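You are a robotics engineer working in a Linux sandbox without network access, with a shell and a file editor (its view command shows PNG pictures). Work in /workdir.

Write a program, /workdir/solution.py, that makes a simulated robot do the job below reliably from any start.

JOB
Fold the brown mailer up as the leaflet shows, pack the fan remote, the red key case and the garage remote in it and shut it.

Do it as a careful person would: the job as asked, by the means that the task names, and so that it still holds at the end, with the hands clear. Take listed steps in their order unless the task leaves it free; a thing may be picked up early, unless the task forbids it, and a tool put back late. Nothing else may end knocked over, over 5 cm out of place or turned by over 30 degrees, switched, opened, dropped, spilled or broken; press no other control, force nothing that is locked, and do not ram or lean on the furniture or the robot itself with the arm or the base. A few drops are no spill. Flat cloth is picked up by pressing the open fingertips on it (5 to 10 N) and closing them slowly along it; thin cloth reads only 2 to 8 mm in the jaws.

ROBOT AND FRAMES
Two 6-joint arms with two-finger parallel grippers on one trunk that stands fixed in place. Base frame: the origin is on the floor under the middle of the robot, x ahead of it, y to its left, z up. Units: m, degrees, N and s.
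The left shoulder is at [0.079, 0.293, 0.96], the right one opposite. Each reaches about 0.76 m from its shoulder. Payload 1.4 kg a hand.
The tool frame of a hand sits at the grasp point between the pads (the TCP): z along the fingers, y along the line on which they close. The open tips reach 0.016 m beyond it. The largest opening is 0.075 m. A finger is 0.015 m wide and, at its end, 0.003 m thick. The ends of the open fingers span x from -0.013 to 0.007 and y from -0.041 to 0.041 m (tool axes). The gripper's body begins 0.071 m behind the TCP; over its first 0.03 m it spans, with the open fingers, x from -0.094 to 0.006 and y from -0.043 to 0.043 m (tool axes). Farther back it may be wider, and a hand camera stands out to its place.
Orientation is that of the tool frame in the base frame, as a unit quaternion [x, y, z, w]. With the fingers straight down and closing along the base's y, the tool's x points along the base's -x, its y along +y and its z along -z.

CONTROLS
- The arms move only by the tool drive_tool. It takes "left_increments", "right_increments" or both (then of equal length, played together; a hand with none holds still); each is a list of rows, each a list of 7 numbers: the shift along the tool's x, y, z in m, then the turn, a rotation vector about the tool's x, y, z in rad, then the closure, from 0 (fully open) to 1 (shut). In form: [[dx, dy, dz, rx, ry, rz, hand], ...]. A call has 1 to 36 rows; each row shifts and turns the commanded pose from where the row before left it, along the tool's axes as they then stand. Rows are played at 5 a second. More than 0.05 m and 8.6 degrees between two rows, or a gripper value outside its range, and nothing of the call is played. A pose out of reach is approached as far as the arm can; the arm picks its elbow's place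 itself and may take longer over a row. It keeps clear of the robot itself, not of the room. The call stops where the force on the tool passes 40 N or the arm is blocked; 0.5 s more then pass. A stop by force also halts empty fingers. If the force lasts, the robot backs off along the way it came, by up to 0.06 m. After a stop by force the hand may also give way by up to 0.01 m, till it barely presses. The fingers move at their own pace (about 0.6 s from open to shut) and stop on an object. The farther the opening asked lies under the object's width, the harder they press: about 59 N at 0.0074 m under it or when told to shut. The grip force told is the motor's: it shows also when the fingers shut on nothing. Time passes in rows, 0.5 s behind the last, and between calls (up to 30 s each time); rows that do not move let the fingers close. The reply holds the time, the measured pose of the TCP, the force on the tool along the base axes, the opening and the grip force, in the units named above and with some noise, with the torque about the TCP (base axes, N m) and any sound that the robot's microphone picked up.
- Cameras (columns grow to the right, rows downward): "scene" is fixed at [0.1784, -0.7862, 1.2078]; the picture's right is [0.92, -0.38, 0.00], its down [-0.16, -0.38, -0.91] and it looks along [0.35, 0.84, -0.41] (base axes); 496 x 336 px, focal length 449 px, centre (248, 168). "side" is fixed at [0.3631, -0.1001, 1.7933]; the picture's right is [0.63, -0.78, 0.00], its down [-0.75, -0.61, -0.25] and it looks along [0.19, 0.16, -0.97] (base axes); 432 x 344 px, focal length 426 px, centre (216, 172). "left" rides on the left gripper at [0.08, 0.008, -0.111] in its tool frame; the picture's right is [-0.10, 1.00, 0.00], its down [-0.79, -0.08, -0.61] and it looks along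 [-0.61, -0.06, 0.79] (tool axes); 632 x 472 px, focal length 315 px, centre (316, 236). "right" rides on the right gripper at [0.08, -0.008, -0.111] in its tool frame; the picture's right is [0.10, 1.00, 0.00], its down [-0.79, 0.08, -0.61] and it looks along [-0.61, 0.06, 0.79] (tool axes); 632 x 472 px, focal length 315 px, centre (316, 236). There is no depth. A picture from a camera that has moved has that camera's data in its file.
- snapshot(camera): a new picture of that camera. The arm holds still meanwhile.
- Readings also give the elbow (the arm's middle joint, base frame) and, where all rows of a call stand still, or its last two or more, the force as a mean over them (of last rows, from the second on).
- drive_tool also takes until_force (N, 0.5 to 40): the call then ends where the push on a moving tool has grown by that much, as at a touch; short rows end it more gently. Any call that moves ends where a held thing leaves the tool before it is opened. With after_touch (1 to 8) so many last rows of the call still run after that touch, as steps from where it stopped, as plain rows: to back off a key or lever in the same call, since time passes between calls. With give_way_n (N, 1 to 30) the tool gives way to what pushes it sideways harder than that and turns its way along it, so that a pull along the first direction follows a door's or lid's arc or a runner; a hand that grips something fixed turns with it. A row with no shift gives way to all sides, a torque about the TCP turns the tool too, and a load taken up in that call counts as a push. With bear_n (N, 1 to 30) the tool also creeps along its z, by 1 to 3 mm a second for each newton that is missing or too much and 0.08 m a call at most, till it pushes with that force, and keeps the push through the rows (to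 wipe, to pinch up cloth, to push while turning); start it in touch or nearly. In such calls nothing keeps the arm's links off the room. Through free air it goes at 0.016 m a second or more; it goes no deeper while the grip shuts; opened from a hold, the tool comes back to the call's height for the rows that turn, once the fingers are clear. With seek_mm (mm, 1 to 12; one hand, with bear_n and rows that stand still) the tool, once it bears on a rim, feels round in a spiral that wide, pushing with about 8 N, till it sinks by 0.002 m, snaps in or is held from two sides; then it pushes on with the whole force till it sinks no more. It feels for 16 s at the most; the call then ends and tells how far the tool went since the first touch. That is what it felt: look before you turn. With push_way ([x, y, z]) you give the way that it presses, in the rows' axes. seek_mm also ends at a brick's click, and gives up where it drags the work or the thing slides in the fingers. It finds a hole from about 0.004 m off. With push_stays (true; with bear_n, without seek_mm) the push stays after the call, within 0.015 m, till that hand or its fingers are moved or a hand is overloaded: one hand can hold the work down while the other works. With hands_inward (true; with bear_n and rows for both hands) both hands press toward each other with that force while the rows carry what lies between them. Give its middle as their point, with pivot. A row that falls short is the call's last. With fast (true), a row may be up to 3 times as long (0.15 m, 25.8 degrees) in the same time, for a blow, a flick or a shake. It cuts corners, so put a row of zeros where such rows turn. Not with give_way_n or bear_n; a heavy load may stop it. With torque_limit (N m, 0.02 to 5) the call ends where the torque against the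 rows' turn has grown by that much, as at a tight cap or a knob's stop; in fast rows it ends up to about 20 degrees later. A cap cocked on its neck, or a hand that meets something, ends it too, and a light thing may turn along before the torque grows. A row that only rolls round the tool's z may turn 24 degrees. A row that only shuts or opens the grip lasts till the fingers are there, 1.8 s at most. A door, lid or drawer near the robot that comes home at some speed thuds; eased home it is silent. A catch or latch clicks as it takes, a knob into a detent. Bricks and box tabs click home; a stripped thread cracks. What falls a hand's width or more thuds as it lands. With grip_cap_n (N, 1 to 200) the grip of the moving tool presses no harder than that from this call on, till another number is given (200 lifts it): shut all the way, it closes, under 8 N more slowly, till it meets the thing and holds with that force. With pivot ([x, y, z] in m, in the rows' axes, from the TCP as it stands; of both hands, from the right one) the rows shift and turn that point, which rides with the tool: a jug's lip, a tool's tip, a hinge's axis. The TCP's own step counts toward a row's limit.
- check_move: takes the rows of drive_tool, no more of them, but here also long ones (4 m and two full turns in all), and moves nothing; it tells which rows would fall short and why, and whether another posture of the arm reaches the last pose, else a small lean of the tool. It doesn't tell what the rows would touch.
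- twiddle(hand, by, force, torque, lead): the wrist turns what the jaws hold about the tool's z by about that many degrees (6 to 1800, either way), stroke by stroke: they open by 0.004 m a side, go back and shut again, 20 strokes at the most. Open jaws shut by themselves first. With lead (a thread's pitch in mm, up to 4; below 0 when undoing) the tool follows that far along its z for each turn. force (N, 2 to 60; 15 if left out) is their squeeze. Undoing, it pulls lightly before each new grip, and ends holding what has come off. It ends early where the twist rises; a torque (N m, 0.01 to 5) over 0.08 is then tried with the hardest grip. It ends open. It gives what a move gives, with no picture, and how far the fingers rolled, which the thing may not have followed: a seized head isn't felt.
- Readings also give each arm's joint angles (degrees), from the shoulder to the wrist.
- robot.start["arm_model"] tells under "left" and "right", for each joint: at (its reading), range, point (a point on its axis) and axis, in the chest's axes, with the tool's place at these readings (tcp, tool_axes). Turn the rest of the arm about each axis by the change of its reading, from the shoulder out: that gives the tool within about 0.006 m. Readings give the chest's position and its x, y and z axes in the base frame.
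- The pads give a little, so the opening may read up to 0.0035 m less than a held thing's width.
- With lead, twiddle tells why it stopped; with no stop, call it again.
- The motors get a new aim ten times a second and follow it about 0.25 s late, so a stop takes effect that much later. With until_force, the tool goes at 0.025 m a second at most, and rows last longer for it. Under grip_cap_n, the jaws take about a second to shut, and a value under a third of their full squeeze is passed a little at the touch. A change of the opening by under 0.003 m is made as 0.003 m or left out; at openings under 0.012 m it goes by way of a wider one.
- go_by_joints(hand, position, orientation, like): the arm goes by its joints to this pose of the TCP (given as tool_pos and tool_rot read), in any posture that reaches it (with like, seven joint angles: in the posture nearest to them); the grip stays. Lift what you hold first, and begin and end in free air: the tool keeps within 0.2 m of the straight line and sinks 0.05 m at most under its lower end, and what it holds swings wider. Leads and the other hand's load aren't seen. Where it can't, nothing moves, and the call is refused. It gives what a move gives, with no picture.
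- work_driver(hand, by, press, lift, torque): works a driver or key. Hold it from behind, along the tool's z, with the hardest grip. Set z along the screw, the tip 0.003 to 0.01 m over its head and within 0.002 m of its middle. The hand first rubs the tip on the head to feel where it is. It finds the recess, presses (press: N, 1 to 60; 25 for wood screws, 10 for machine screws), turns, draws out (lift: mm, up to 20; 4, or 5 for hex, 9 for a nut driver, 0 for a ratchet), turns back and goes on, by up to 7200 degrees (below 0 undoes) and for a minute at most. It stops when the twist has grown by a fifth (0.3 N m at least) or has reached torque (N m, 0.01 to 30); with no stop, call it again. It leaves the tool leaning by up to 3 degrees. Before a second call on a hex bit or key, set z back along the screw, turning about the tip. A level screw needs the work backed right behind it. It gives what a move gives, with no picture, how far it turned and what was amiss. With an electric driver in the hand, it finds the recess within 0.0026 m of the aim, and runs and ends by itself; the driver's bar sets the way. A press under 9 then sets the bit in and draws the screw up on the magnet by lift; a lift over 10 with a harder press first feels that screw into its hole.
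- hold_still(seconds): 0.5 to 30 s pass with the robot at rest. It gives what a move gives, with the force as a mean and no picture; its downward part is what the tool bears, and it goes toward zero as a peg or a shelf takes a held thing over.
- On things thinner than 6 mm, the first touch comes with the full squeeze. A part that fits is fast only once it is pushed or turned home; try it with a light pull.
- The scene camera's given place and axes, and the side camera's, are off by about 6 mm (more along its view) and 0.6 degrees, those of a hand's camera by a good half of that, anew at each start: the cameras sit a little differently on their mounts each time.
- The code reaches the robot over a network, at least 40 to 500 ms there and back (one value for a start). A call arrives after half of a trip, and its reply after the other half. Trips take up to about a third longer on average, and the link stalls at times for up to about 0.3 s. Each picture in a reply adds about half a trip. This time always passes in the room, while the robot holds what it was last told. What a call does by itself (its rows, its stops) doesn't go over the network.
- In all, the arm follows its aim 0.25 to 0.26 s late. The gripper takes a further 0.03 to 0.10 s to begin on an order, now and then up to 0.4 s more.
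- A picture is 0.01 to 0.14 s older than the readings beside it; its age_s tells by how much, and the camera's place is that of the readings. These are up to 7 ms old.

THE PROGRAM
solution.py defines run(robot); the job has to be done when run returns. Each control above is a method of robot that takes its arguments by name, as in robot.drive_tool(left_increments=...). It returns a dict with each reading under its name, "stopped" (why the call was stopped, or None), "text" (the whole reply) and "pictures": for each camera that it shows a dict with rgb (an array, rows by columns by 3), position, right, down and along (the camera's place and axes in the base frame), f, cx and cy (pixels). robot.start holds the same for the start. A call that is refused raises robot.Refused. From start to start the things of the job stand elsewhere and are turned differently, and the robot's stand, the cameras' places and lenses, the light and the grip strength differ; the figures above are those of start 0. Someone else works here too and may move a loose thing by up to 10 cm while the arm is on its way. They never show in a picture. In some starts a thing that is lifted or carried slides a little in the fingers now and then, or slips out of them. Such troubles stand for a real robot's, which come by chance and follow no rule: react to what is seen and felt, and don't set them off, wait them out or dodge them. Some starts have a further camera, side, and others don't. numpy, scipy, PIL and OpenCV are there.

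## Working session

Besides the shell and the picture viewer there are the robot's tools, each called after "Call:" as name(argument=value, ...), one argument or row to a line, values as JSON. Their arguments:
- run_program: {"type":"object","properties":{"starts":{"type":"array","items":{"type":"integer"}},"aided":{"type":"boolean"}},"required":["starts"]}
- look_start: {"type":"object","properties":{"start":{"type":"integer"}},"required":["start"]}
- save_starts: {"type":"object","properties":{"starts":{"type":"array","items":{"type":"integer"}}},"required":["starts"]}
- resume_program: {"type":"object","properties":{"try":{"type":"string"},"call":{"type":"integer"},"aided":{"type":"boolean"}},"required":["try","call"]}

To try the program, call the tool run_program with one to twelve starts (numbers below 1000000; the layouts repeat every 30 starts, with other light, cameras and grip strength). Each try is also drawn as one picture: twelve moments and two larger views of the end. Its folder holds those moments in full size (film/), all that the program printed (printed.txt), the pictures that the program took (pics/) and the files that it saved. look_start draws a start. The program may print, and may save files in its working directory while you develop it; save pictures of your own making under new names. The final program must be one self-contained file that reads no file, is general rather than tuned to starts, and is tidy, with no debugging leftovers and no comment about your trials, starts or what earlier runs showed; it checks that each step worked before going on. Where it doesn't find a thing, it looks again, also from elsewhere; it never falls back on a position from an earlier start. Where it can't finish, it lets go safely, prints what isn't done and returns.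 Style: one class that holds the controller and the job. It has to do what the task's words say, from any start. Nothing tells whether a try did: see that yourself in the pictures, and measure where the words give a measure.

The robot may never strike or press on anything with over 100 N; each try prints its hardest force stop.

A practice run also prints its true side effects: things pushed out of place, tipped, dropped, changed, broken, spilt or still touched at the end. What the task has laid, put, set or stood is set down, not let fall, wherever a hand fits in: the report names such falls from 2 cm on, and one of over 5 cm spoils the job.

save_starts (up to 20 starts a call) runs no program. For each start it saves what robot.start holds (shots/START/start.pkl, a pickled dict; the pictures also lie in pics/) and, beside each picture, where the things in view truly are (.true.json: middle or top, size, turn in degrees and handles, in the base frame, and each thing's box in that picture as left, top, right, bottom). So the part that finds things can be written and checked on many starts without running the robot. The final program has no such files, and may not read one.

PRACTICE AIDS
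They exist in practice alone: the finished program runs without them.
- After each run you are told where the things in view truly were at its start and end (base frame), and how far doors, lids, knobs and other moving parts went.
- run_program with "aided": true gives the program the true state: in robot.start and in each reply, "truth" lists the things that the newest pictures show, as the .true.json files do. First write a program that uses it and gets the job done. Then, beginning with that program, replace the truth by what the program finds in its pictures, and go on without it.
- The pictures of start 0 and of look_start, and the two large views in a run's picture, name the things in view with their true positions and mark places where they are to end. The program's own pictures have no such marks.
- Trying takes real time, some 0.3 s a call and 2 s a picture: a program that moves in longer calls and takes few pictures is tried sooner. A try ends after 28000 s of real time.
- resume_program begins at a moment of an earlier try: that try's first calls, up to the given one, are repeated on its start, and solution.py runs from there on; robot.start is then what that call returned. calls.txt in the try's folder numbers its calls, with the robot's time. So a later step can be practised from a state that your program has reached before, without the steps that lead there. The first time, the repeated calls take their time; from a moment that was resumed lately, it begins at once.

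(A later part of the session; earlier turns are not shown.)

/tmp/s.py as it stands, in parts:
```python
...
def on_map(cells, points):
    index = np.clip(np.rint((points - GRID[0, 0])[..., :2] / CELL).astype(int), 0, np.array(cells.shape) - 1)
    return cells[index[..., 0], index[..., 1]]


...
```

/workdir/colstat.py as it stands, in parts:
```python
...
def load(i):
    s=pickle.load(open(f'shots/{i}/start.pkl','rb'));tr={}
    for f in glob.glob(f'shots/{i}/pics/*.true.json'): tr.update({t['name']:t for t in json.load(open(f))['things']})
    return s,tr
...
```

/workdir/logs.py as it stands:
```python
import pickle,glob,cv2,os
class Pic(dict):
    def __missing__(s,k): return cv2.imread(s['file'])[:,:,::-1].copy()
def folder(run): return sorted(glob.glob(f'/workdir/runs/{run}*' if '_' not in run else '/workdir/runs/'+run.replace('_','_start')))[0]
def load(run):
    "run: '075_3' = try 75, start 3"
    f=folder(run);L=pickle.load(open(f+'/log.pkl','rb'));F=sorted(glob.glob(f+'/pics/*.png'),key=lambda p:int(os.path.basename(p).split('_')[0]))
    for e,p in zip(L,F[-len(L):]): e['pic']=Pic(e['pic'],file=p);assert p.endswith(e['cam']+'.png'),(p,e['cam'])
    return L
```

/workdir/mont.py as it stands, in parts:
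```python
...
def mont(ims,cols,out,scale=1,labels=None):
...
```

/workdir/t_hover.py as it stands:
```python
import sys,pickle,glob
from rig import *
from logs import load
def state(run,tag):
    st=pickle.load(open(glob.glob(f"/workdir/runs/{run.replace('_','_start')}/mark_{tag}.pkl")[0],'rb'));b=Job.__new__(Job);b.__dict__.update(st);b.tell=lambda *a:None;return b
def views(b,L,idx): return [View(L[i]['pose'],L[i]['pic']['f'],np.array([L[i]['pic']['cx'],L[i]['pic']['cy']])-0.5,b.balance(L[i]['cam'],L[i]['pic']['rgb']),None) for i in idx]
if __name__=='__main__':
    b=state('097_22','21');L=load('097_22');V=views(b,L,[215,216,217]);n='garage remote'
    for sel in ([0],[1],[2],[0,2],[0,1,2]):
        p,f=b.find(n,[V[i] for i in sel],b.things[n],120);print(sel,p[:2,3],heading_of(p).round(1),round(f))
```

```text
truly, at the end (base frame, m): brown mailer middle [0.403, -0.016, 0.741], turned -91.0 degrees; brown mailer right wall top middle [0.402, -0.106, 0.805], turned to 89.9 degrees (shut 90.0, open 0.0); brown mailer right outer wall middle [0.402, -0.11, 0.773], turned to 89.6 degrees (shut 90.0, open 0.0); brown mailer left wall top middle [0.405, 0.074, 0.805], turned to 89.9 degrees (shut 90.0, open 0.0); brown mailer right lid wing middle [0.403, -0.098, 0.779], turned to 89.6 degrees (shut 90.0, open 0.0); brown mailer right inner wall middle [0.402, -0.103, 0.774], turned to 89.5 degrees (shut 90.0, open 0.0); brown mailer left front ear middle [0.372, 0.074, 0.772], turned to 89.6 degrees (shut 90.0, open 0.0); brown mailer left outer wall middle [0.405, 0.077, 0.773], turned to 89.6 degrees (shut 90.0, open 0.0); brown mailer left lid wing middle [0.405, 0.066, 0.779], turned to 89.1 degrees (shut 90.0, open 0.0); brown mailer left inner wall middle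 [0.405, 0.07, 0.774], turned to 89.5 degrees (shut 90.0, open 0.0); brown mailer lid middle [0.404, -0.016, 0.802], turned to 91.1 degrees (shut 90.0, open 0.0); brown mailer front wall middle [0.344, -0.015, 0.773], turned to 89.2 degrees (shut 90.0, open 0.0); brown mailer tuck flap middle [0.347, -0.015, 0.772], turned to 88.5 degrees (shut 90.0, open 0.0); brown mailer back wall middle [0.462, -0.017, 0.773], turned to 91.2 degrees (shut 90.0, open 0.0); pod dome middle [0.46, -0.48, 0.756], turned -90.0 degrees; pod dome middle [0.532, -0.48, 0.756], turned -90.0 degrees
truly, parts that move: brown mailer right front ear turns from 90 (shut) to 0 (open) degrees: -0 at the start, -0 to 159.9 on the way, 89.5 at the end; brown mailer right outer wall turns from 90 (shut) to 0 (open) degrees: -0 at the start, -0.1 to 94.1 on the way, 89.6 at the end; brown mailer right wall top turns from 90 (shut) to 0 (open) degrees: 0 at the start, -1.3 to 94.1 on the way, 89.9 at the end; brown mailer front wall turns from 90 (shut) to 0 (open) degrees: 0 at the start, 0 to 105.1 on the way, 89.2 at the end; brown mailer right inner wall turns from 90 (shut) to 0 (open) degrees: 0 at the start, 0 to 135.6 on the way, 89.5 at the end; brown mailer right back ear turns from 90 (shut) to 0 (open) degrees: 0 at the start, 0 to 148.9 on the way, 89.5 at the end; brown mailer left front ear turns from 90 (shut) to 0 (open) degrees: -0 at the start, -0 to 172 on the way, 89.6 at the end; brown mailer back wall turns from 90 (shut) to 0 (open) degrees: -0 at the start, -0 to 112.5 on the way, 91.2 at the end
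pack: a thing slipped out of the fingers
The mailer is folded, packed and shut, after 27 steps.

start 72: the program ran to its end; ended at 1523 s after 934 calls; force stops 0; side effects: none; picture: runs/102_start72/film.png
truly, at the start (base frame, m): brown mailer middle [0.441, -0.063, 0.741], turned -179.0 degrees; fan remote middle [0.345, 0.188, 0.748], turned 146.0 degrees; brown mailer inside top [0.441, -0.067, 0.743], turned -179.0 degrees; red key case middle [0.285, -0.38, 0.748], turned -51.0 degrees; garage remote middle [0.392, 0.319, 0.748], turned -47.0 degrees; brown mailer right back ear middle [0.327, -0.155, 0.741], turned to 0.0 degrees (shut 90.0, open 0.0); brown mailer right outer wall middle [0.316, -0.066, 0.741], turned to -0.0 degrees (shut 90.0, open 0.0); brown mailer right wall top middle [0.281, -0.067, 0.741], turned to 0.0 degrees (shut 90.0, open 0.0); brown mailer right inner wall middle [0.247, -0.067, 0.741], turned to 0.0 degrees (shut 90.0, open 0.0); brown mailer right lid wing middle [0.34, -0.245, 0.741], turned to 0.0 degrees (shut 90.0, open 0.0); brown mailer back wall middle [0.443, -0.153, 0.741], turned to -0.0 degrees (shut 90.0, open 0.0); brown mailer right front ear middle [0.323, 0.024, 0.741], turned to -0.0 degrees (shut 90.0, open 0.0); brown mailer lid middle [0.446, -0.242, 0.741], turned to -0.0 degrees (shut 90.0, open 0.0); brown mailer front wall middle [0.439, 0.027, 0.741], turned to 0.0 degrees (shut 90.0, open 0.0); brown mailer tuck flap middle [0.448, -0.327, 0.741], turned to -0.0 degrees (shut 90.0, open 0.0); brown mailer left back ear middle [0.56, -0.149, 0.741], turned to 0.0 degrees (shut 90.0, open 0.0)
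truly, at the end (base frame, m): brown mailer middle [0.418, -0.013, 0.741], turned -87.0 degrees; brown mailer right wall top middle [0.423, -0.103, 0.805], turned to 90.1 degrees (shut 90.0, open 0.0); brown mailer left wall top middle [0.412, 0.077, 0.804], turned to 91.1 degrees (shut 90.0, open 0.0); brown mailer right outer wall middle [0.423, -0.107, 0.773], turned to 89.6 degrees (shut 90.0, open 0.0); brown mailer right lid wing middle [0.423, -0.094, 0.779], turned to 92.2 degrees (shut 90.0, open 0.0); brown mailer right inner wall middle [0.423, -0.1, 0.773], turned to 89.2 degrees (shut 90.0, open 0.0); brown mailer left front ear middle [0.379, 0.075, 0.772], turned to 89.6 degrees (shut 90.0, open 0.0); brown mailer left outer wall middle [0.412, 0.08, 0.773], turned to 89.6 degrees (shut 90.0, open 0.0); brown mailer left inner wall middle [0.412, 0.073, 0.773], turned to 88.3 degrees (shut 90.0, open 0.0); brown mailer left lid wing middle [0.413, 0.068, 0.779], turned to 91.3 degrees (shut 90.0, open 0.0); brown mailer front wall middle [0.358, -0.017, 0.773], turned to 89.2 degrees (shut 90.0, open 0.0); brown mailer tuck flap middle [0.361, -0.017, 0.772], turned to 88.5 degrees (shut 90.0, open 0.0); brown mailer lid middle [0.418, -0.013, 0.802], turned to 91.1 degrees (shut 90.0, open 0.0); brown mailer back wall middle [0.476, -0.01, 0.773], turned to 91.2 degrees (shut 90.0, open 0.0); pod dome middle [0.41, -0.53, 0.756], turned -90.0 degrees; pod dome middle [0.482, -0.53, 0.756], turned -90.0 degrees
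truly, parts that move: brown mailer right back ear turns from 90 (shut) to 0 (open) degrees: 0 at the start, 0 to 150.7 on the way, 89.5 at the end; brown mailer right outer wall turns from 90 (shut) to 0 (open) degrees: -0 at the start, -1 to 97.2 on the way, 89.6 at the end; brown mailer right wall top turns from 90 (shut) to 0 (open) degrees: 0 at the start, -2 to 94.3 on the way, 90.1 at the end; brown mailer right inner wall turns from 90 (shut) to 0 (open) degrees: 0 at the start, 0 to 136.3 on the way, 89.2 at the end; brown mailer right lid wing turns from 90 (shut) to 0 (open) degrees: 0 at the start, 0 to 156.9 on the way, 92.2 at the end; brown mailer back wall turns from 90 (shut) to 0 (open) degrees: -0 at the start, -0 to 109.2 on the way, 91.2 at the end; brown mailer right front ear turns from 90 (shut) to 0 (open) degrees: -0 at the start, -0 to 155.1 on the way, 89.5 at the end; brown mailer lid turns from 90 (shut) to 0 (open) degrees: -0 at the start, -9.1 to 91.1 on the way, 91.1 at the end
pack: the red key case is not where it was
The mailer is folded, packed and shut, after 38 steps.

start 73: the program ran to its end; ended at 1397 s after 805 calls; force stops 0; side effects: none; picture: runs/102_start73/film.png
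truly, at the start (base frame, m): brown mailer middle [0.449, -0.037, 0.741], turned 131.0 degrees; fan remote middle [0.635, 0.268, 0.748], turned -66.0 degrees; brown mailer inside top [0.446, -0.04, 0.743], turned 131.0 degrees; red key case middle [0.5, -0.407, 0.748], turned -155.0 degrees; garage remote middle [0.418, 0.197, 0.748], turned 172.0 degrees; brown mailer lid middle [0.314, -0.155, 0.741], turned to -0.0 degrees (shut 90.0, open 0.0); brown mailer back wall middle [0.381, -0.097, 0.741], turned to -0.0 degrees (shut 90.0, open 0.0); brown mailer right lid wing middle [0.244, -0.076, 0.741], turned to -0.0 degrees (shut 90.0, open 0.0); brown mailer right inner wall middle [0.322, 0.109, 0.741], turned to 0.0 degrees (shut 90.0, open 0.0); brown mailer right wall top middle [0.344, 0.083, 0.741], turned to 0.0 degrees (shut 90.0, open 0.0); brown mailer right back ear middle [0.306, -0.008, 0.741], turned to 0.0 degrees (shut 90.0, open 0.0); brown mailer right front ear middle [0.44, 0.109, 0.741], turned to -0.0 degrees (shut 90.0, open 0.0); brown mailer tuck flap middle [0.25, -0.211, 0.741], turned to -0.0 degrees (shut 90.0, open 0.0); brown mailer right outer wall middle [0.367, 0.057, 0.741], turned to -0.0 degrees (shut 90.0, open 0.0); brown mailer left lid wing middle [0.383, -0.235, 0.741], turned to 0.0 degrees (shut 90.0, open 0.0); brown mailer left back ear middle [0.459, -0.183, 0.741], turned to 0.0 degrees (shut 90.0, open 0.0)
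truly, at the end (base frame, m): brown mailer middle [0.42, 0.011, 0.741], turned -87.0 degrees; brown mailer left wall top middle [0.415, 0.101, 0.804], turned to 90.9 degrees (shut 90.0, open 0.0); brown mailer right wall top middle [0.426, -0.079, 0.805], turned to 90.3 degrees (shut 90.0, open 0.0); brown mailer left front ear middle [0.382, 0.099, 0.772], turned to 89.5 degrees (shut 90.0, open 0.0); brown mailer left outer wall middle [0.415, 0.104, 0.773], turned to 89.6 degrees (shut 90.0, open 0.0); brown mailer left lid wing middle [0.416, 0.093, 0.779], turned to 89.9 degrees (shut 90.0, open 0.0); brown mailer left inner wall middle [0.415, 0.097, 0.773], turned to 88.5 degrees (shut 90.0, open 0.0); brown mailer right outer wall middle [0.426, -0.083, 0.773], turned to 89.6 degrees (shut 90.0, open 0.0); brown mailer right lid wing middle [0.426, -0.071, 0.779], turned to 91.3 degrees (shut 90.0, open 0.0); brown mailer right inner wall middle [0.425, -0.076, 0.773], turned to 89.0 degrees (shut 90.0, open 0.0); brown mailer lid middle [0.421, 0.011, 0.802], turned to 91.1 degrees (shut 90.0, open 0.0); brown mailer front wall middle [0.361, 0.007, 0.773], turned to 89.2 degrees (shut 90.0, open 0.0); brown mailer tuck flap middle [0.364, 0.007, 0.772], turned to 88.5 degrees (shut 90.0, open 0.0); brown mailer back wall middle [0.479, 0.014, 0.773], turned to 91.2 degrees (shut 90.0, open 0.0); pod dome middle [0.51, -0.53, 0.756], turned -90.0 degrees; pod dome middle [0.582, -0.53, 0.756], turned -90.0 degrees
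truly, parts that move: brown mailer lid turns from 90 (shut) to 0 (open) degrees: -0 at the start, -11.9 to 91.1 on the way, 91.1 at the end; brown mailer back wall turns from 90 (shut) to 0 (open) degrees: -0 at the start, -0 to 111.2 on the way, 91.2 at the end; brown mailer right lid wing turns from 90 (shut) to 0 (open) degrees: -0 at the start, -0 to 155.5 on the way, 91.3 at the end; brown mailer right inner wall turns from 90 (shut) to 0 (open) degrees: 0 at the start, 0 to 128.5 on the way, 89 at the end; brown mailer right wall top turns from 90 (shut) to 0 (open) degrees: 0 at the start, -2 to 94.2 on the way, 90.3 at the end; brown mailer right back ear turns from 90 (shut) to 0 (open) degrees: 0 at the start, 0 to 161 on the way, 89.5 at the end; brown mailer right front ear turns from 90 (shut) to 0 (open) degrees: -0 at the start, -0 to 164.7 on the way, 89.5 at the end; brown mailer tuck flap turns from 90 (shut) to 0 (open) degrees: -0 at the start, -1.4 to 142.9 on the way, 88.5 at the end
roll_side: the front and back walls do not stand upright
roll_side: the front and back walls do not stand upright
The mailer is folded, packed and shut, after 30 steps.

start 74: the program ran to its end; ended at 1562 s after 859 calls; force stops 2, the hardest at 40 N; side effects: none; picture: runs/102_start74/film.png
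truly, at the start (base frame, m): brown mailer middle [0.38, -0.143, 0.741], turned -89.0 degrees; fan remote middle [0.62, 0.139, 0.748], turned 170.0 degrees; brown mailer inside top [0.384, -0.143, 0.743], turned -89.0 degrees; red key case middle [0.61, -0.476, 0.748], turned 44.0 degrees; garage remote middle [0.467, 0.147, 0.748], turned 128.0 degrees; brown mailer right outer wall middle [0.382, -0.268, 0.741], turned to -0.0 degrees (shut 90.0, open 0.0); brown mailer right wall top middle [0.383, -0.303, 0.741], turned to 0.0 degrees (shut 90.0, open 0.0); brown mailer right front ear middle [0.293, -0.261, 0.741], turned to -0.0 degrees (shut 90.0, open 0.0); brown mailer right back ear middle [0.471, -0.258, 0.741], turned to 0.0 degrees (shut 90.0, open 0.0); brown mailer front wall middle [0.29, -0.145, 0.741], turned to -0.0 degrees (shut 90.0, open 0.0); brown mailer right inner wall middle [0.383, -0.337, 0.741], turned to 0.0 degrees (shut 90.0, open 0.0); brown mailer back wall middle [0.471, -0.142, 0.741], turned to -0.0 degrees (shut 90.0, open 0.0); brown mailer right lid wing middle [0.562, -0.246, 0.741], turned to 0.0 degrees (shut 90.0, open 0.0); brown mailer left outer wall middle [0.378, -0.018, 0.741], turned to -0.0 degrees (shut 90.0, open 0.0); brown mailer lid middle [0.56, -0.14, 0.741], turned to -0.0 degrees (shut 90.0, open 0.0); brown mailer left front ear middle [0.289, -0.029, 0.741], turned to -0.0 degrees (shut 90.0, open 0.0)
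truly, at the end (base frame, m): brown mailer middle [0.411, -0.003, 0.741], turned -90.0 degrees; brown mailer right wall top middle [0.412, -0.093, 0.804], turned to 90.5 degrees (shut 90.0, open 0.0); brown mailer left wall top middle [0.411, 0.088, 0.805], turned to 90.1 degrees (shut 90.0, open 0.0); brown mailer left front ear middle [0.378, 0.087, 0.772], turned to 89.5 degrees (shut 90.0, open 0.0); brown mailer right outer wall middle [0.412, -0.096, 0.773], turned to 89.6 degrees (shut 90.0, open 0.0); brown mailer right lid wing middle [0.412, -0.084, 0.779], turned to 90.8 degrees (shut 90.0, open 0.0); brown mailer left outer wall middle [0.411, 0.091, 0.773], turned to 89.6 degrees (shut 90.0, open 0.0); brown mailer right inner wall middle [0.412, -0.089, 0.773], turned to 88.9 degrees (shut 90.0, open 0.0); brown mailer left lid wing middle [0.412, 0.08, 0.779], turned to 89.1 degrees (shut 90.0, open 0.0); brown mailer left inner wall middle [0.411, 0.084, 0.774], turned to 89.3 degrees (shut 90.0, open 0.0); brown mailer lid middle [0.412, -0.003, 0.802], turned to 91.0 degrees (shut 90.0, open 0.0); brown mailer front wall middle [0.352, -0.003, 0.773], turned to 89.2 degrees (shut 90.0, open 0.0); brown mailer tuck flap middle [0.355, -0.003, 0.772], turned to 88.6 degrees (shut 90.0, open 0.0); brown mailer back wall middle [0.47, -0.002, 0.773], turned to 91.2 degrees (shut 90.0, open 0.0)
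truly, parts that move: brown mailer right outer wall turns from 90 (shut) to 0 (open) degrees: -0 at the start, -0.9 to 98.1 on the way, 89.6 at the end; brown mailer right wall top turns from 90 (shut) to 0 (open) degrees: 0 at the start, -1.5 to 94.2 on the way, 90.5 at the end; brown mailer right front ear turns from 90 (shut) to 0 (open) degrees: -0 at the start, -0 to 163.4 on the way, 89.5 at the end; brown mailer right back ear turns from 90 (shut) to 0 (open) degrees: 0 at the start, 0 to 157.2 on the way, 89.5 at the end; brown mailer front wall turns from 90 (shut) to 0 (open) degrees: -0 at the start, -0 to 104.5 on the way, 89.2 at the end; brown mailer right inner wall turns from 90 (shut) to 0 (open) degrees: 0 at the start, 0 to 136.1 on the way, 88.9 at the end; brown mailer back wall turns from 90 (shut) to 0 (open) degrees: -0 at the start, -0 to 111.9 on the way, 91.2 at the end; brown mailer right lid wing turns from 90 (shut) to 0 (open) degrees: 0 at the start, -0.4 to 154.7 on the way, 90.8 at the end
lift_back: stopped in row 3 (right hand): the force on the tool passed its limit at 40 N (the readings are from after the stop); the commanded pose is now the measured one
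lift_front: stopped in row 3 (right hand): the force on the tool passed its limit at 40 N (the readings are from after the stop); the commanded pose is now the measured one
The mailer is folded, packed and shut, after 32 steps.

start 77: the program ran to its end; ended at 1475 s after 779 calls; force stops 0; side effects: none; picture: runs/102_start77/film.png
truly, at the start (base frame, m): brown mailer middle [0.336, -0.059, 0.741], turned -65.0 degrees; fan remote middle [0.447, 0.255, 0.748], turned 38.0 degrees; brown mailer inside top [0.339, -0.057, 0.743], turned -65.0 degrees; red key case middle [0.288, -0.43, 0.748], turned -41.0 degrees; garage remote middle [0.341, 0.251, 0.748], turned 84.0 degrees; brown mailer right front ear middle [0.304, -0.202, 0.741], turned to -0.0 degrees (shut 90.0, open 0.0); brown mailer right outer wall middle [0.389, -0.172, 0.741], turned to -0.0 degrees (shut 90.0, open 0.0); brown mailer right wall top middle [0.403, -0.204, 0.741], turned to 0.0 degrees (shut 90.0, open 0.0); brown mailer right inner wall middle [0.418, -0.235, 0.741], turned to 0.0 degrees (shut 90.0, open 0.0); brown mailer front wall middle [0.254, -0.097, 0.741], turned to 0.0 degrees (shut 90.0, open 0.0); brown mailer right back ear middle [0.466, -0.126, 0.741], turned to 0.0 degrees (shut 90.0, open 0.0); brown mailer left wall top middle [0.268, 0.086, 0.741], turned to 0.0 degrees (shut 90.0, open 0.0); brown mailer left outer wall middle [0.283, 0.054, 0.741], turned to -0.0 degrees (shut 90.0, open 0.0); brown mailer left inner wall middle [0.254, 0.117, 0.741], turned to 0.0 degrees (shut 90.0, open 0.0); brown mailer back wall middle [0.418, -0.02, 0.741], turned to -0.0 degrees (shut 90.0, open 0.0); brown mailer left front ear middle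 [0.206, 0.009, 0.741], turned to -0.0 degrees (shut 90.0, open 0.0)
truly, at the end (base frame, m): brown mailer middle [0.419, -0.011, 0.741], turned -88.0 degrees; brown mailer right wall top middle [0.422, -0.101, 0.805], turned to 90.3 degrees (shut 90.0, open 0.0); brown mailer left wall top middle [0.416, 0.079, 0.805], turned to 90.1 degrees (shut 90.0, open 0.0); brown mailer right outer wall middle [0.423, -0.104, 0.773], turned to 89.6 degrees (shut 90.0, open 0.0); brown mailer right lid wing middle [0.423, -0.092, 0.779], turned to 91.0 degrees (shut 90.0, open 0.0); brown mailer right inner wall middle [0.422, -0.097, 0.773], turned to 89.1 degrees (shut 90.0, open 0.0); brown mailer left front ear middle [0.383, 0.078, 0.772], turned to 89.6 degrees (shut 90.0, open 0.0); brown mailer left outer wall middle [0.416, 0.083, 0.773], turned to 89.6 degrees (shut 90.0, open 0.0); brown mailer left inner wall middle [0.417, 0.076, 0.774], turned to 89.3 degrees (shut 90.0, open 0.0); brown mailer left lid wing middle [0.417, 0.07, 0.779], turned to 92.3 degrees (shut 90.0, open 0.0); brown mailer lid middle [0.42, -0.011, 0.802], turned to 91.1 degrees (shut 90.0, open 0.0); brown mailer front wall middle [0.36, -0.013, 0.773], turned to 89.2 degrees (shut 90.0, open 0.0); brown mailer tuck flap middle [0.363, -0.013, 0.772], turned to 88.5 degrees (shut 90.0, open 0.0); brown mailer back wall middle [0.478, -0.009, 0.773], turned to 91.2 degrees (shut 90.0, open 0.0); pod dome middle [0.41, -0.58, 0.756], turned -90.0 degrees; pod dome middle [0.482, -0.58, 0.756], turned -90.0 degrees
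truly, parts that move: brown mailer right front ear turns from 90 (shut) to 0 (open) degrees: -0 at the start, -0 to 162.6 on the way, 89.5 at the end; brown mailer right outer wall turns from 90 (shut) to 0 (open) degrees: -0 at the start, -0.9 to 98.5 on the way, 89.6 at the end; brown mailer right wall top turns from 90 (shut) to 0 (open) degrees: 0 at the start, -1.3 to 94.4 on the way, 90.3 at the end; brown mailer right inner wall turns from 90 (shut) to 0 (open) degrees: 0 at the start, 0 to 137.6 on the way, 89.1 at the end; brown mailer front wall turns from 90 (shut) to 0 (open) degrees: 0 at the start, 0 to 103.6 on the way, 89.2 at the end; brown mailer right back ear turns from 90 (shut) to 0 (open) degrees: 0 at the start, 0 to 162.7 on the way, 89.5 at the end; brown mailer left wall top turns from 90 (shut) to 0 (open) degrees: 0 at the start, -1.4 to 94.1 on the way, 90.1 at the end; brown mailer left outer wall turns from 90 (shut) to 0 (open) degrees: -0 at the start, -0 to 96.6 on the way, 89.6 at the end
The mailer is folded, packed and shut, after 28 steps.

start 80: the program ran to its end; ended at 1352 s after 842 calls; force stops 0; side effects: none; picture: runs/102_start80/film.png
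truly, at the start (base frame, m): brown mailer middle [0.418, -0.063, 0.741], turned -95.0 degrees; fan remote middle [0.643, 0.132, 0.748], turned -57.0 degrees; brown mailer inside top [0.422, -0.064, 0.743], turned -95.0 degrees; red key case middle [0.62, -0.278, 0.748], turned -96.0 degrees; garage remote middle [0.522, 0.255, 0.748], turned 23.0 degrees; brown mailer right front ear middle [0.32, -0.172, 0.741], turned to -0.0 degrees (shut 90.0, open 0.0); brown mailer left front ear middle [0.339, 0.06, 0.741], turned to -0.0 degrees (shut 90.0, open 0.0); brown mailer front wall middle [0.329, -0.056, 0.741], turned to 0.0 degrees (shut 90.0, open 0.0); brown mailer right outer wall middle [0.408, -0.188, 0.741], turned to -0.0 degrees (shut 90.0, open 0.0); brown mailer right wall top middle [0.405, -0.223, 0.741], turned to 0.0 degrees (shut 90.0, open 0.0); brown mailer right inner wall middle [0.402, -0.257, 0.741], turned to 0.0 degrees (shut 90.0, open 0.0); brown mailer left inner wall middle [0.435, 0.13, 0.741], turned to 0.0 degrees (shut 90.0, open 0.0); brown mailer left wall top middle [0.432, 0.096, 0.741], turned to 0.0 degrees (shut 90.0, open 0.0); brown mailer left outer wall middle [0.429, 0.061, 0.741], turned to -0.0 degrees (shut 90.0, open 0.0); brown mailer right back ear middle [0.498, -0.187, 0.741], turned to 0.0 degrees (shut 90.0, open 0.0); brown mailer back wall middle [0.509, -0.071, 0.741], turned to -0.0 degrees (shut 90.0, open 0.0)
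truly, at the end (base frame, m): brown mailer middle [0.424, -0.018, 0.741], turned -88.0 degrees; brown mailer right wall top middle [0.428, -0.108, 0.804], turned to 90.5 degrees (shut 90.0, open 0.0); brown mailer left wall top middle [0.42, 0.072, 0.805], turned to 90.2 degrees (shut 90.0, open 0.0); brown mailer right outer wall middle [0.428, -0.111, 0.773], turned to 89.6 degrees (shut 90.0, open 0.0); brown mailer right lid wing middle [0.428, -0.1, 0.779], turned to 89.0 degrees (shut 90.0, open 0.0); brown mailer right inner wall middle [0.428, -0.104, 0.773], turned to 88.9 degrees (shut 90.0, open 0.0); brown mailer left front ear middle [0.387, 0.071, 0.772], turned to 89.5 degrees (shut 90.0, open 0.0); brown mailer left outer wall middle [0.42, 0.076, 0.773], turned to 89.6 degrees (shut 90.0, open 0.0); brown mailer left lid wing middle [0.421, 0.064, 0.779], turned to 89.5 degrees (shut 90.0, open 0.0); brown mailer left inner wall middle [0.42, 0.068, 0.773], turned to 89.1 degrees (shut 90.0, open 0.0); brown mailer front wall middle [0.365, -0.02, 0.773], turned to 89.2 degrees (shut 90.0, open 0.0); brown mailer lid middle [0.424, -0.018, 0.802], turned to 91.1 degrees (shut 90.0, open 0.0); brown mailer tuck flap middle [0.368, -0.02, 0.772], turned to 88.5 degrees (shut 90.0, open 0.0); brown mailer back wall middle [0.482, -0.015, 0.773], turned to 91.2 degrees (shut 90.0, open 0.0); pod dome middle [0.51, -0.58, 0.756], turned -90.0 degrees
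truly, parts that move: brown mailer right front ear turns from 90 (shut) to 0 (open) degrees: -0 at the start, -0 to 157.9 on the way, 89.5 at the end; brown mailer left front ear turns from 90 (shut) to 0 (open) degrees: -0 at the start, -0 to 172 on the way, 89.5 at the end; brown mailer front wall turns from 90 (shut) to 0 (open) degrees: 0 at the start, 0 to 104.7 on the way, 89.2 at the end; brown mailer right outer wall turns from 90 (shut) to 0 (open) degrees: -0 at the start, -1.3 to 95.5 on the way, 89.6 at the end; brown mailer right wall top turns from 90 (shut) to 0 (open) degrees: 0 at the start, -4 to 94.3 on the way, 90.5 at the end; brown mailer right inner wall turns from 90 (shut) to 0 (open) degrees: 0 at the start, 0 to 134.7 on the way, 88.9 at the end; brown mailer left inner wall turns from 90 (shut) to 0 (open) degrees: 0 at the start, 0 to 134.6 on the way, 89.1 at the end; brown mailer left wall top turns from 90 (shut) to 0 (open) degrees: 0 at the start, -0.9 to 94.1 on the way, 90.2 at the end
The mailer is folded, packed and shut, after 28 steps.

start 82: the program ran to its end; ended at 1397 s after 754 calls; force stops 0; side effects: none; picture: runs/102_start82/film.png
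truly, at the start (base frame, m): brown mailer middle [0.387, -0.089, 0.741], turned -38.0 degrees; fan remote middle [0.509, 0.263, 0.748], turned -73.0 degrees; brown mailer inside top [0.389, -0.085, 0.743], turned -38.0 degrees; red key case middle [0.531, -0.324, 0.748], turned -44.0 degrees; garage remote middle [0.368, 0.348, 0.748], turned 141.0 degrees; brown mailer front wall middle [0.331, -0.16, 0.741], turned to 0.0 degrees (shut 90.0, open 0.0); brown mailer right front ear middle [0.424, -0.23, 0.741], turned to -0.0 degrees (shut 90.0, open 0.0); brown mailer right outer wall middle [0.485, -0.166, 0.741], turned to -0.0 degrees (shut 90.0, open 0.0); brown mailer left back ear middle [0.35, 0.053, 0.741], turned to 0.0 degrees (shut 90.0, open 0.0); brown mailer left front ear middle [0.24, -0.087, 0.741], turned to -0.0 degrees (shut 90.0, open 0.0); brown mailer left lid wing middle [0.415, 0.118, 0.741], turned to 0.0 degrees (shut 90.0, open 0.0); brown mailer right wall top middle [0.513, -0.187, 0.741], turned to 0.0 degrees (shut 90.0, open 0.0); brown mailer left inner wall middle [0.234, 0.031, 0.741], turned to -0.0 degrees (shut 90.0, open 0.0); brown mailer left wall top middle [0.261, 0.01, 0.741], turned to -0.0 degrees (shut 90.0, open 0.0); brown mailer back wall middle [0.443, -0.017, 0.741], turned to -0.0 degrees (shut 90.0, open 0.0); brown mailer left outer wall middle [0.288, -0.012, 0.741], turned to -0.0 degrees (shut 90.0, open 0.0)
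truly, at the end (base frame, m): brown mailer middle [0.419, -0.017, 0.741], turned -87.0 degrees; brown mailer right wall top middle [0.424, -0.107, 0.805], turned to 90.4 degrees (shut 90.0, open 0.0); brown mailer left wall top middle [0.414, 0.073, 0.805], turned to 89.6 degrees (shut 90.0, open 0.0); brown mailer right outer wall middle [0.425, -0.11, 0.773], turned to 89.6 degrees (shut 90.0, open 0.0); brown mailer left front ear middle [0.381, 0.071, 0.772], turned to 89.5 degrees (shut 90.0, open 0.0); brown mailer right lid wing middle [0.424, -0.098, 0.779], turned to 90.8 degrees (shut 90.0, open 0.0); brown mailer right inner wall middle [0.424, -0.103, 0.773], turned to 89.0 degrees (shut 90.0, open 0.0); brown mailer left outer wall middle [0.414, 0.077, 0.773], turned to 89.6 degrees (shut 90.0, open 0.0); brown mailer left lid wing middle [0.415, 0.065, 0.779], turned to 89.5 degrees (shut 90.0, open 0.0); brown mailer left inner wall middle [0.414, 0.069, 0.774], turned to 89.7 degrees (shut 90.0, open 0.0); brown mailer front wall middle [0.36, -0.02, 0.773], turned to 89.2 degrees (shut 90.0, open 0.0); brown mailer lid middle [0.419, -0.017, 0.802], turned to 91.1 degrees (shut 90.0, open 0.0); brown mailer tuck flap middle [0.363, -0.02, 0.772], turned to 88.5 degrees (shut 90.0, open 0.0); brown mailer back wall middle [0.477, -0.013, 0.773], turned to 91.2 degrees (shut 90.0, open 0.0); pod dome middle [0.46, -0.48, 0.756], turned -90.0 degrees; pod dome middle [0.532, -0.48, 0.756], turned -90.0 degrees
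truly, parts that move: brown mailer front wall turns from 90 (shut) to 0 (open) degrees: 0 at the start, 0 to 102.1 on the way, 89.2 at the end; brown mailer right front ear turns from 90 (shut) to 0 (open) degrees: -0 at the start, -0 to 159.6 on the way, 89.5 at the end; brown mailer right outer wall turns from 90 (shut) to 0 (open) degrees: -0 at the start, -0.1 to 98.7 on the way, 89.6 at the end; brown mailer left back ear turns from 90 (shut) to 0 (open) degrees: 0 at the start, 0 to 148.8 on the way, 89.5 at the end; brown mailer left front ear turns from 90 (shut) to 0 (open) degrees: -0 at the start, -0 to 172 on the way, 89.5 at the end; brown mailer left lid wing turns from 90 (shut) to 0 (open) degrees: 0 at the start, -2.1 to 152.7 on the way, 89.5 at the end; brown mailer right wall top turns from 90 (shut) to 0 (open) degrees: 0 at the start, -1.5 to 94.3 on the way, 90.4 at the end; brown mailer left inner wall turns from 90 (shut) to 0 (open) degrees: -0 at the start, -0 to 134.9 on the way, 89.7 at the end
pack: the fingers missed the fan remote
The mailer is folded, packed and shut, after 27 steps.
```

```bash
cd /workdir && cp solution.py old/c15b/solution_run102.py && ls runs/102_start61 runs/102_start61/film && ls runs/102_start61/pics | tail -5 && cat runs/102_start61/pics/$(ls runs/102_start61/pics | grep 'right.*json' | tail -1) | head -c 600; cat mont.py
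```

```text
runs/102_start61:
calls.txt
film
film.png
pics
printed.txt
solution.py

runs/102_start61/film:
00_0s.png
01_90s.png
02_198s.png
03_432s.png
04_581s.png
05_734s.png
06_870s.png
07_958s.png
08_1064s.png
09_1272s.png
10_1366s.png
11_1495s.png
784_side.png
785_left.json
785_left.png
786_right.json
786_right.png
{"position": [0.1265, -0.2081, 0.9794], "right": [-0.5166, 0.8548, -0.0499], "down": [0.1892, 0.1707, 0.9669], "along": [0.8351, 0.4901, -0.2499], "f": 314.6, "cx": 316.0, "cy": 236.0, "age_s": 0.043}import sys,pickle,numpy as np,cv2
def mont(ims,cols,out,scale=1,labels=None):
    h=max(i.shape[0] for i in ims);w=max(i.shape[1] for i in ims)
    rows=(len(ims)+cols-1)//cols;W=np.zeros((rows*h,cols*w,3),np.uint8)
    for k,i in enumerate(ims):
        i=np.ascontiguousarray(i).copy()
        if labels: cv2.putText(i,str(labels[k]),(4,16),0,0.5,(255,255,0),1,cv2.LINE_AA)
        W[k//cols*h:k//cols*h+i.shape[0],k%cols*w:k%cols*w+i.shape[1]]=i
    if scale!=1: W=cv2.resize(W,None,fx=scale,fy=scale,interpolation=cv2.INTER_CUBIC if scale>1 else cv2.INTER_AREA)
    cv2.imwrite(out,W[:,:,::-1])
if __name__=='__main__':
    import glob
    run=glob.glob(f'runs/{int(sys.argv[1]):03d}_*')[0];L=pickle.load(open(run+'/log.pkl','rb'))
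    idx=eval(sys.argv[2],{'N':len(L),'L':L}) if len(sys.argv)>2 else range(len(L));idx=list(idx)
    cols=int(sys.argv[3]) if len(sys.argv)>3 else 3;sc=float(sys.argv[4]) if len(sys.argv)>4 else 1
    ims=[L[i]['pic']['rgb'][::-1,::-1] if L[i]['cam'] in('left','right') else L[i]['pic']['rgb'] for i in idx]
    mont(ims,cols,'v/a.png',sc,[f"{i} {L[i]['cam']} {L[i]['tag']}" for i in idx])
```

View /workdir/runs/102_start73/film.png

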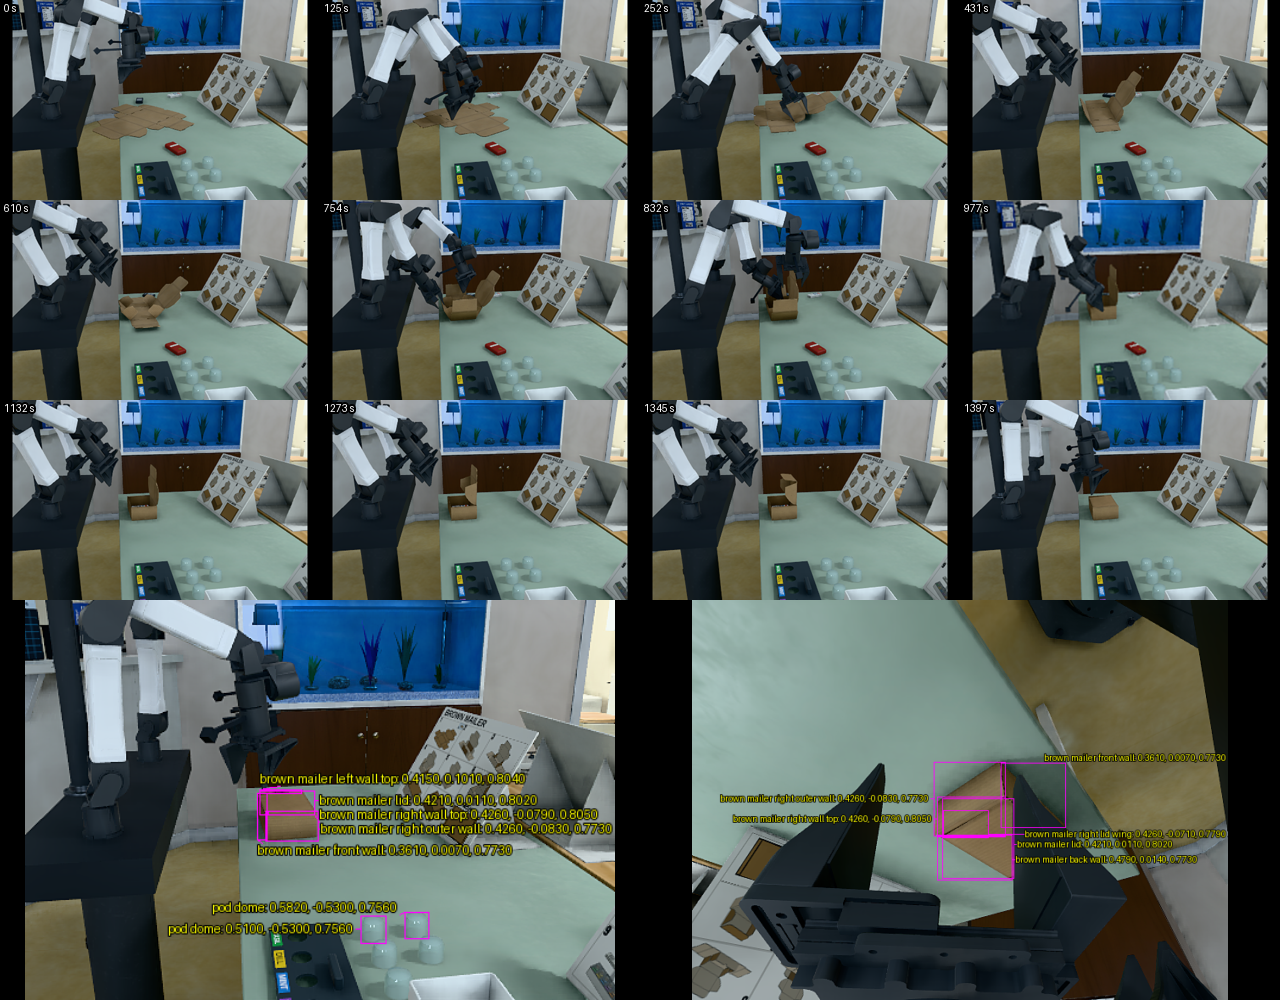

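```bash
cd /workdir && cat > ends.py <<'EOF'
"ends.py run : last look into the box and last overview, per start"
import sys,glob,json,cv2,numpy as np
from mont import mont
ims=[];lab=[]
for d in sorted(glob.glob(f'runs/{sys.argv[1]}_start*')):
    J=sorted(glob.glob(d+'/pics/*_right.json'),key=lambda f:int(f.split('/')[-1].split('_')[0]))
    inb=[f for f in J if (lambda p:abs(p['position'][1]+0.015)<0.07 and p['position'][2]>0.97 and abs(p['along'][1])<0.25 and 0.2<p['position'][0]<0.34)(json.load(open(f)))]
    rd=lambda f:cv2.imread(f[:-4]+'png')[::-1,::-1,::-1]
    g=lambda im:(255*(im/255.)**0.7).astype(np.uint8)
    a=rd(inb[-1])[205:385,190:430] if inb else np.zeros((180,240,3),np.uint8)
    S=sorted(glob.glob(d+'/pics/*_side.png'),key=lambda f:int(f.split('/')[-1].split('_')[0]))
    b=cv2.resize(cv2.imread(S[-1])[150:270,135:275,::-1],(210,180),interpolation=cv2.INTER_CUBIC) if S else cv2.resize(rd(J[-1])[170:,140:490],(210,180))
    ims.append(g(np.hstack([a,b])));lab.append(d.split('start')[1]+('' if S else ' no side'))
mont(ims,3,'v/a.png',1,lab)
EOF
python ends.py 102
```

```text
(no output)
```

View /workdir/v/a.png

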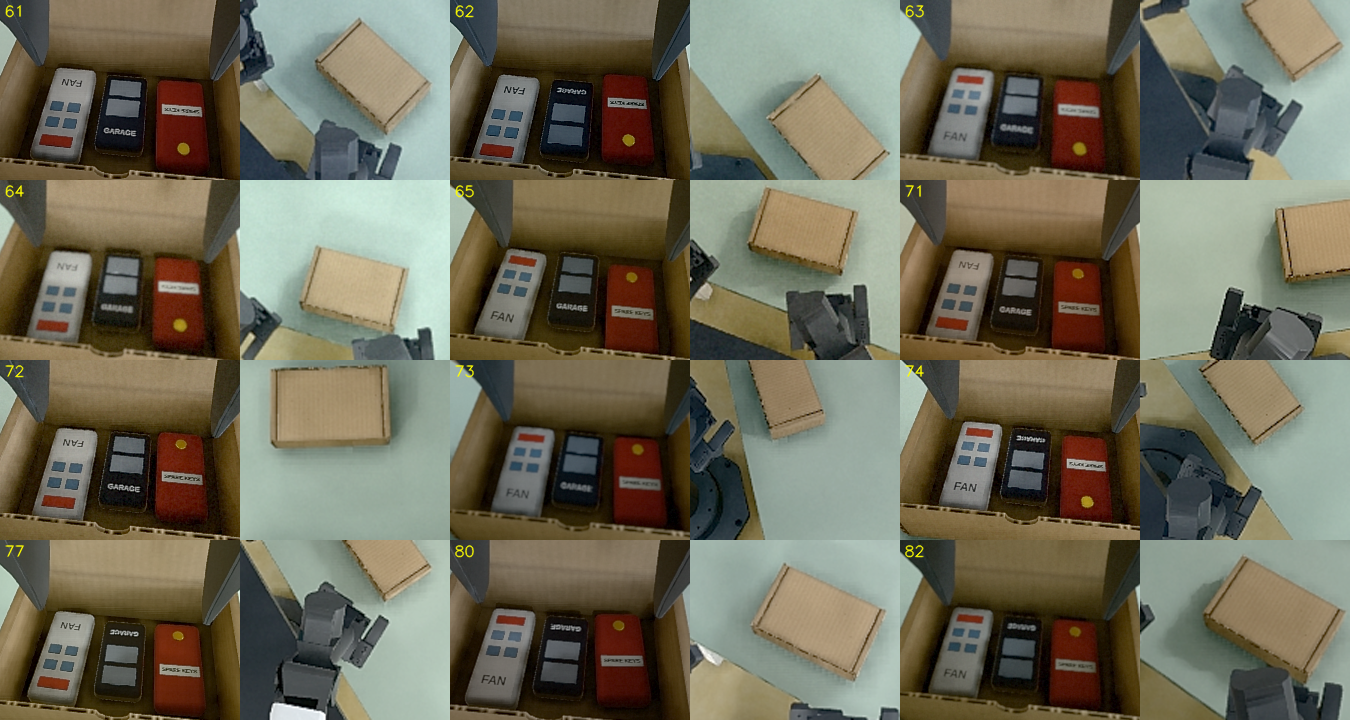

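```bash
cd /workdir; python - <<'EOF'
import glob,json,cv2,numpy as np
best=[]
for f in glob.glob('runs/102_start*/pics/*_[lr]*.json'):
    p=json.load(open(f))
    if p['along'][0]>0.85: best.append((p['position'][0],p['position'][1],p['along'][2],f))
print(sorted(best)[-5:])
EOF
ls v | head -30
```

```text
[(0.4407, 0.1573, -0.1943, 'runs/102_start74/pics/714_left.json'), (0.443, 0.2367, -0.3139, 'runs/102_start71/pics/574_left.json'), (0.4687, -0.2684, -0.3155, 'runs/102_start80/pics/324_right.json'), (0.4982, 0.0501, -0.0735, 'runs/102_start80/pics/048_left.json'), (0.5018, 0.217, -0.3282, 'runs/102_start73/pics/656_left.json')]
a.png
b.png
c.png
p0.txt
s0_left.png
s0_right.png
s0_scene.png
s0_side.png
scenes0.png
scenes1.png
sides0.png
sides1.png
```

```bash
cd /workdir && python - <<'EOF'
import cv2,glob,numpy as np
F=sorted(glob.glob('runs/102_start77/pics/*_scene.png'))
im=np.median([cv2.imread(f) for f in F[:40]],0).astype(np.uint8)
cv2.imwrite('v/a.png',cv2.resize(im[10:230,250:496],None,fx=3.6,fy=3.6,interpolation=cv2.INTER_LANCZOS4))
EOF
```

```text
(no output)
```

View /workdir/v/a.png

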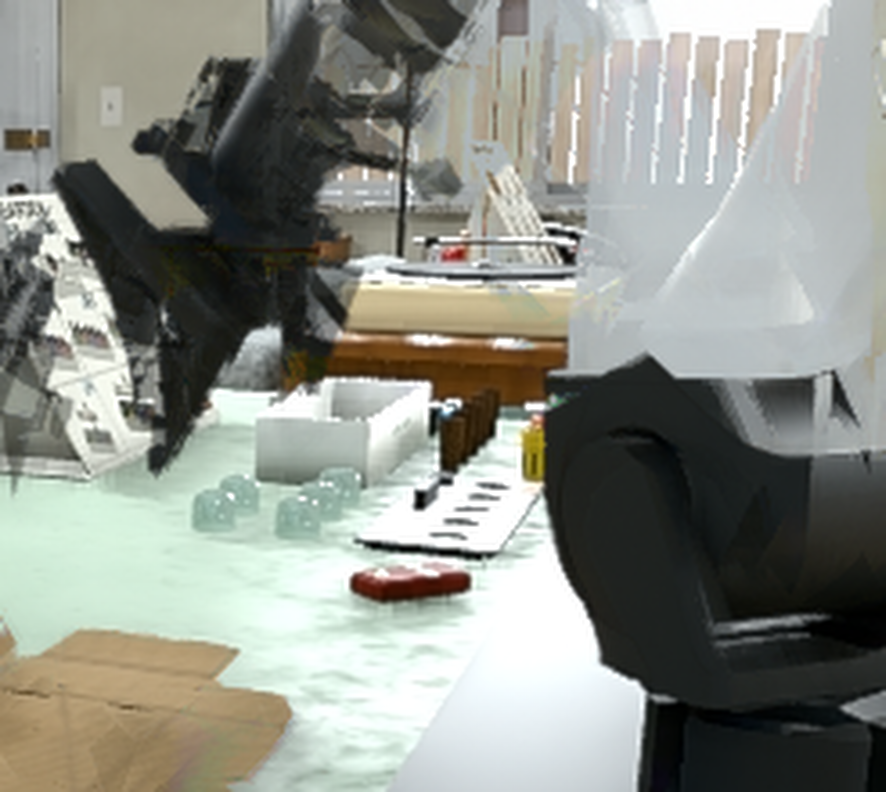

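```bash
cd /workdir; grep -n -A9 'def hand_points' bench.py | cut -c1-220; python - <<'EOF'
import cv2,glob,numpy as np
F=sorted(glob.glob('runs/102_start73/pics/*_scene.png'))
im=np.median([cv2.imread(f) for f in F[:40]],0).astype(np.uint8)
cv2.imwrite('v/a.png',cv2.resize(im[70:230,290:470],None,fx=4,fy=4,interpolation=cv2.INTER_LANCZOS4))
from t_hover import *
for run,P in (('101_21',[(410,-430,0),(482,-430,0)]),('101_16',[(460,-430,0),(532,-430,0)])):
    b=state(run,'01');print(on_map(b.bare,np.array(P)))
EOF
```

```text
20:def hand_points(side,width):
21-    P=[];N=[]
22-    for f in(-1,1):
23-        for t in np.linspace(0.15,1,10):
24-            for u in np.linspace(0,1,5):
25-                for v in(0,1): P.append([4-u*(12+67*t),f*(width/2+v*(3+23*t)),16-76*t]);N.append(f'fing{f:+d}')
26-    for x in np.linspace(-94,6,8):
27-        for y in np.linspace(-43,43,7):
28-            for z in(-71,-100): P.append([x,y,z]);N.append('plate')
29-    for z in np.linspace(-100,-200,6):
[ True  True]
[ True  True]
```

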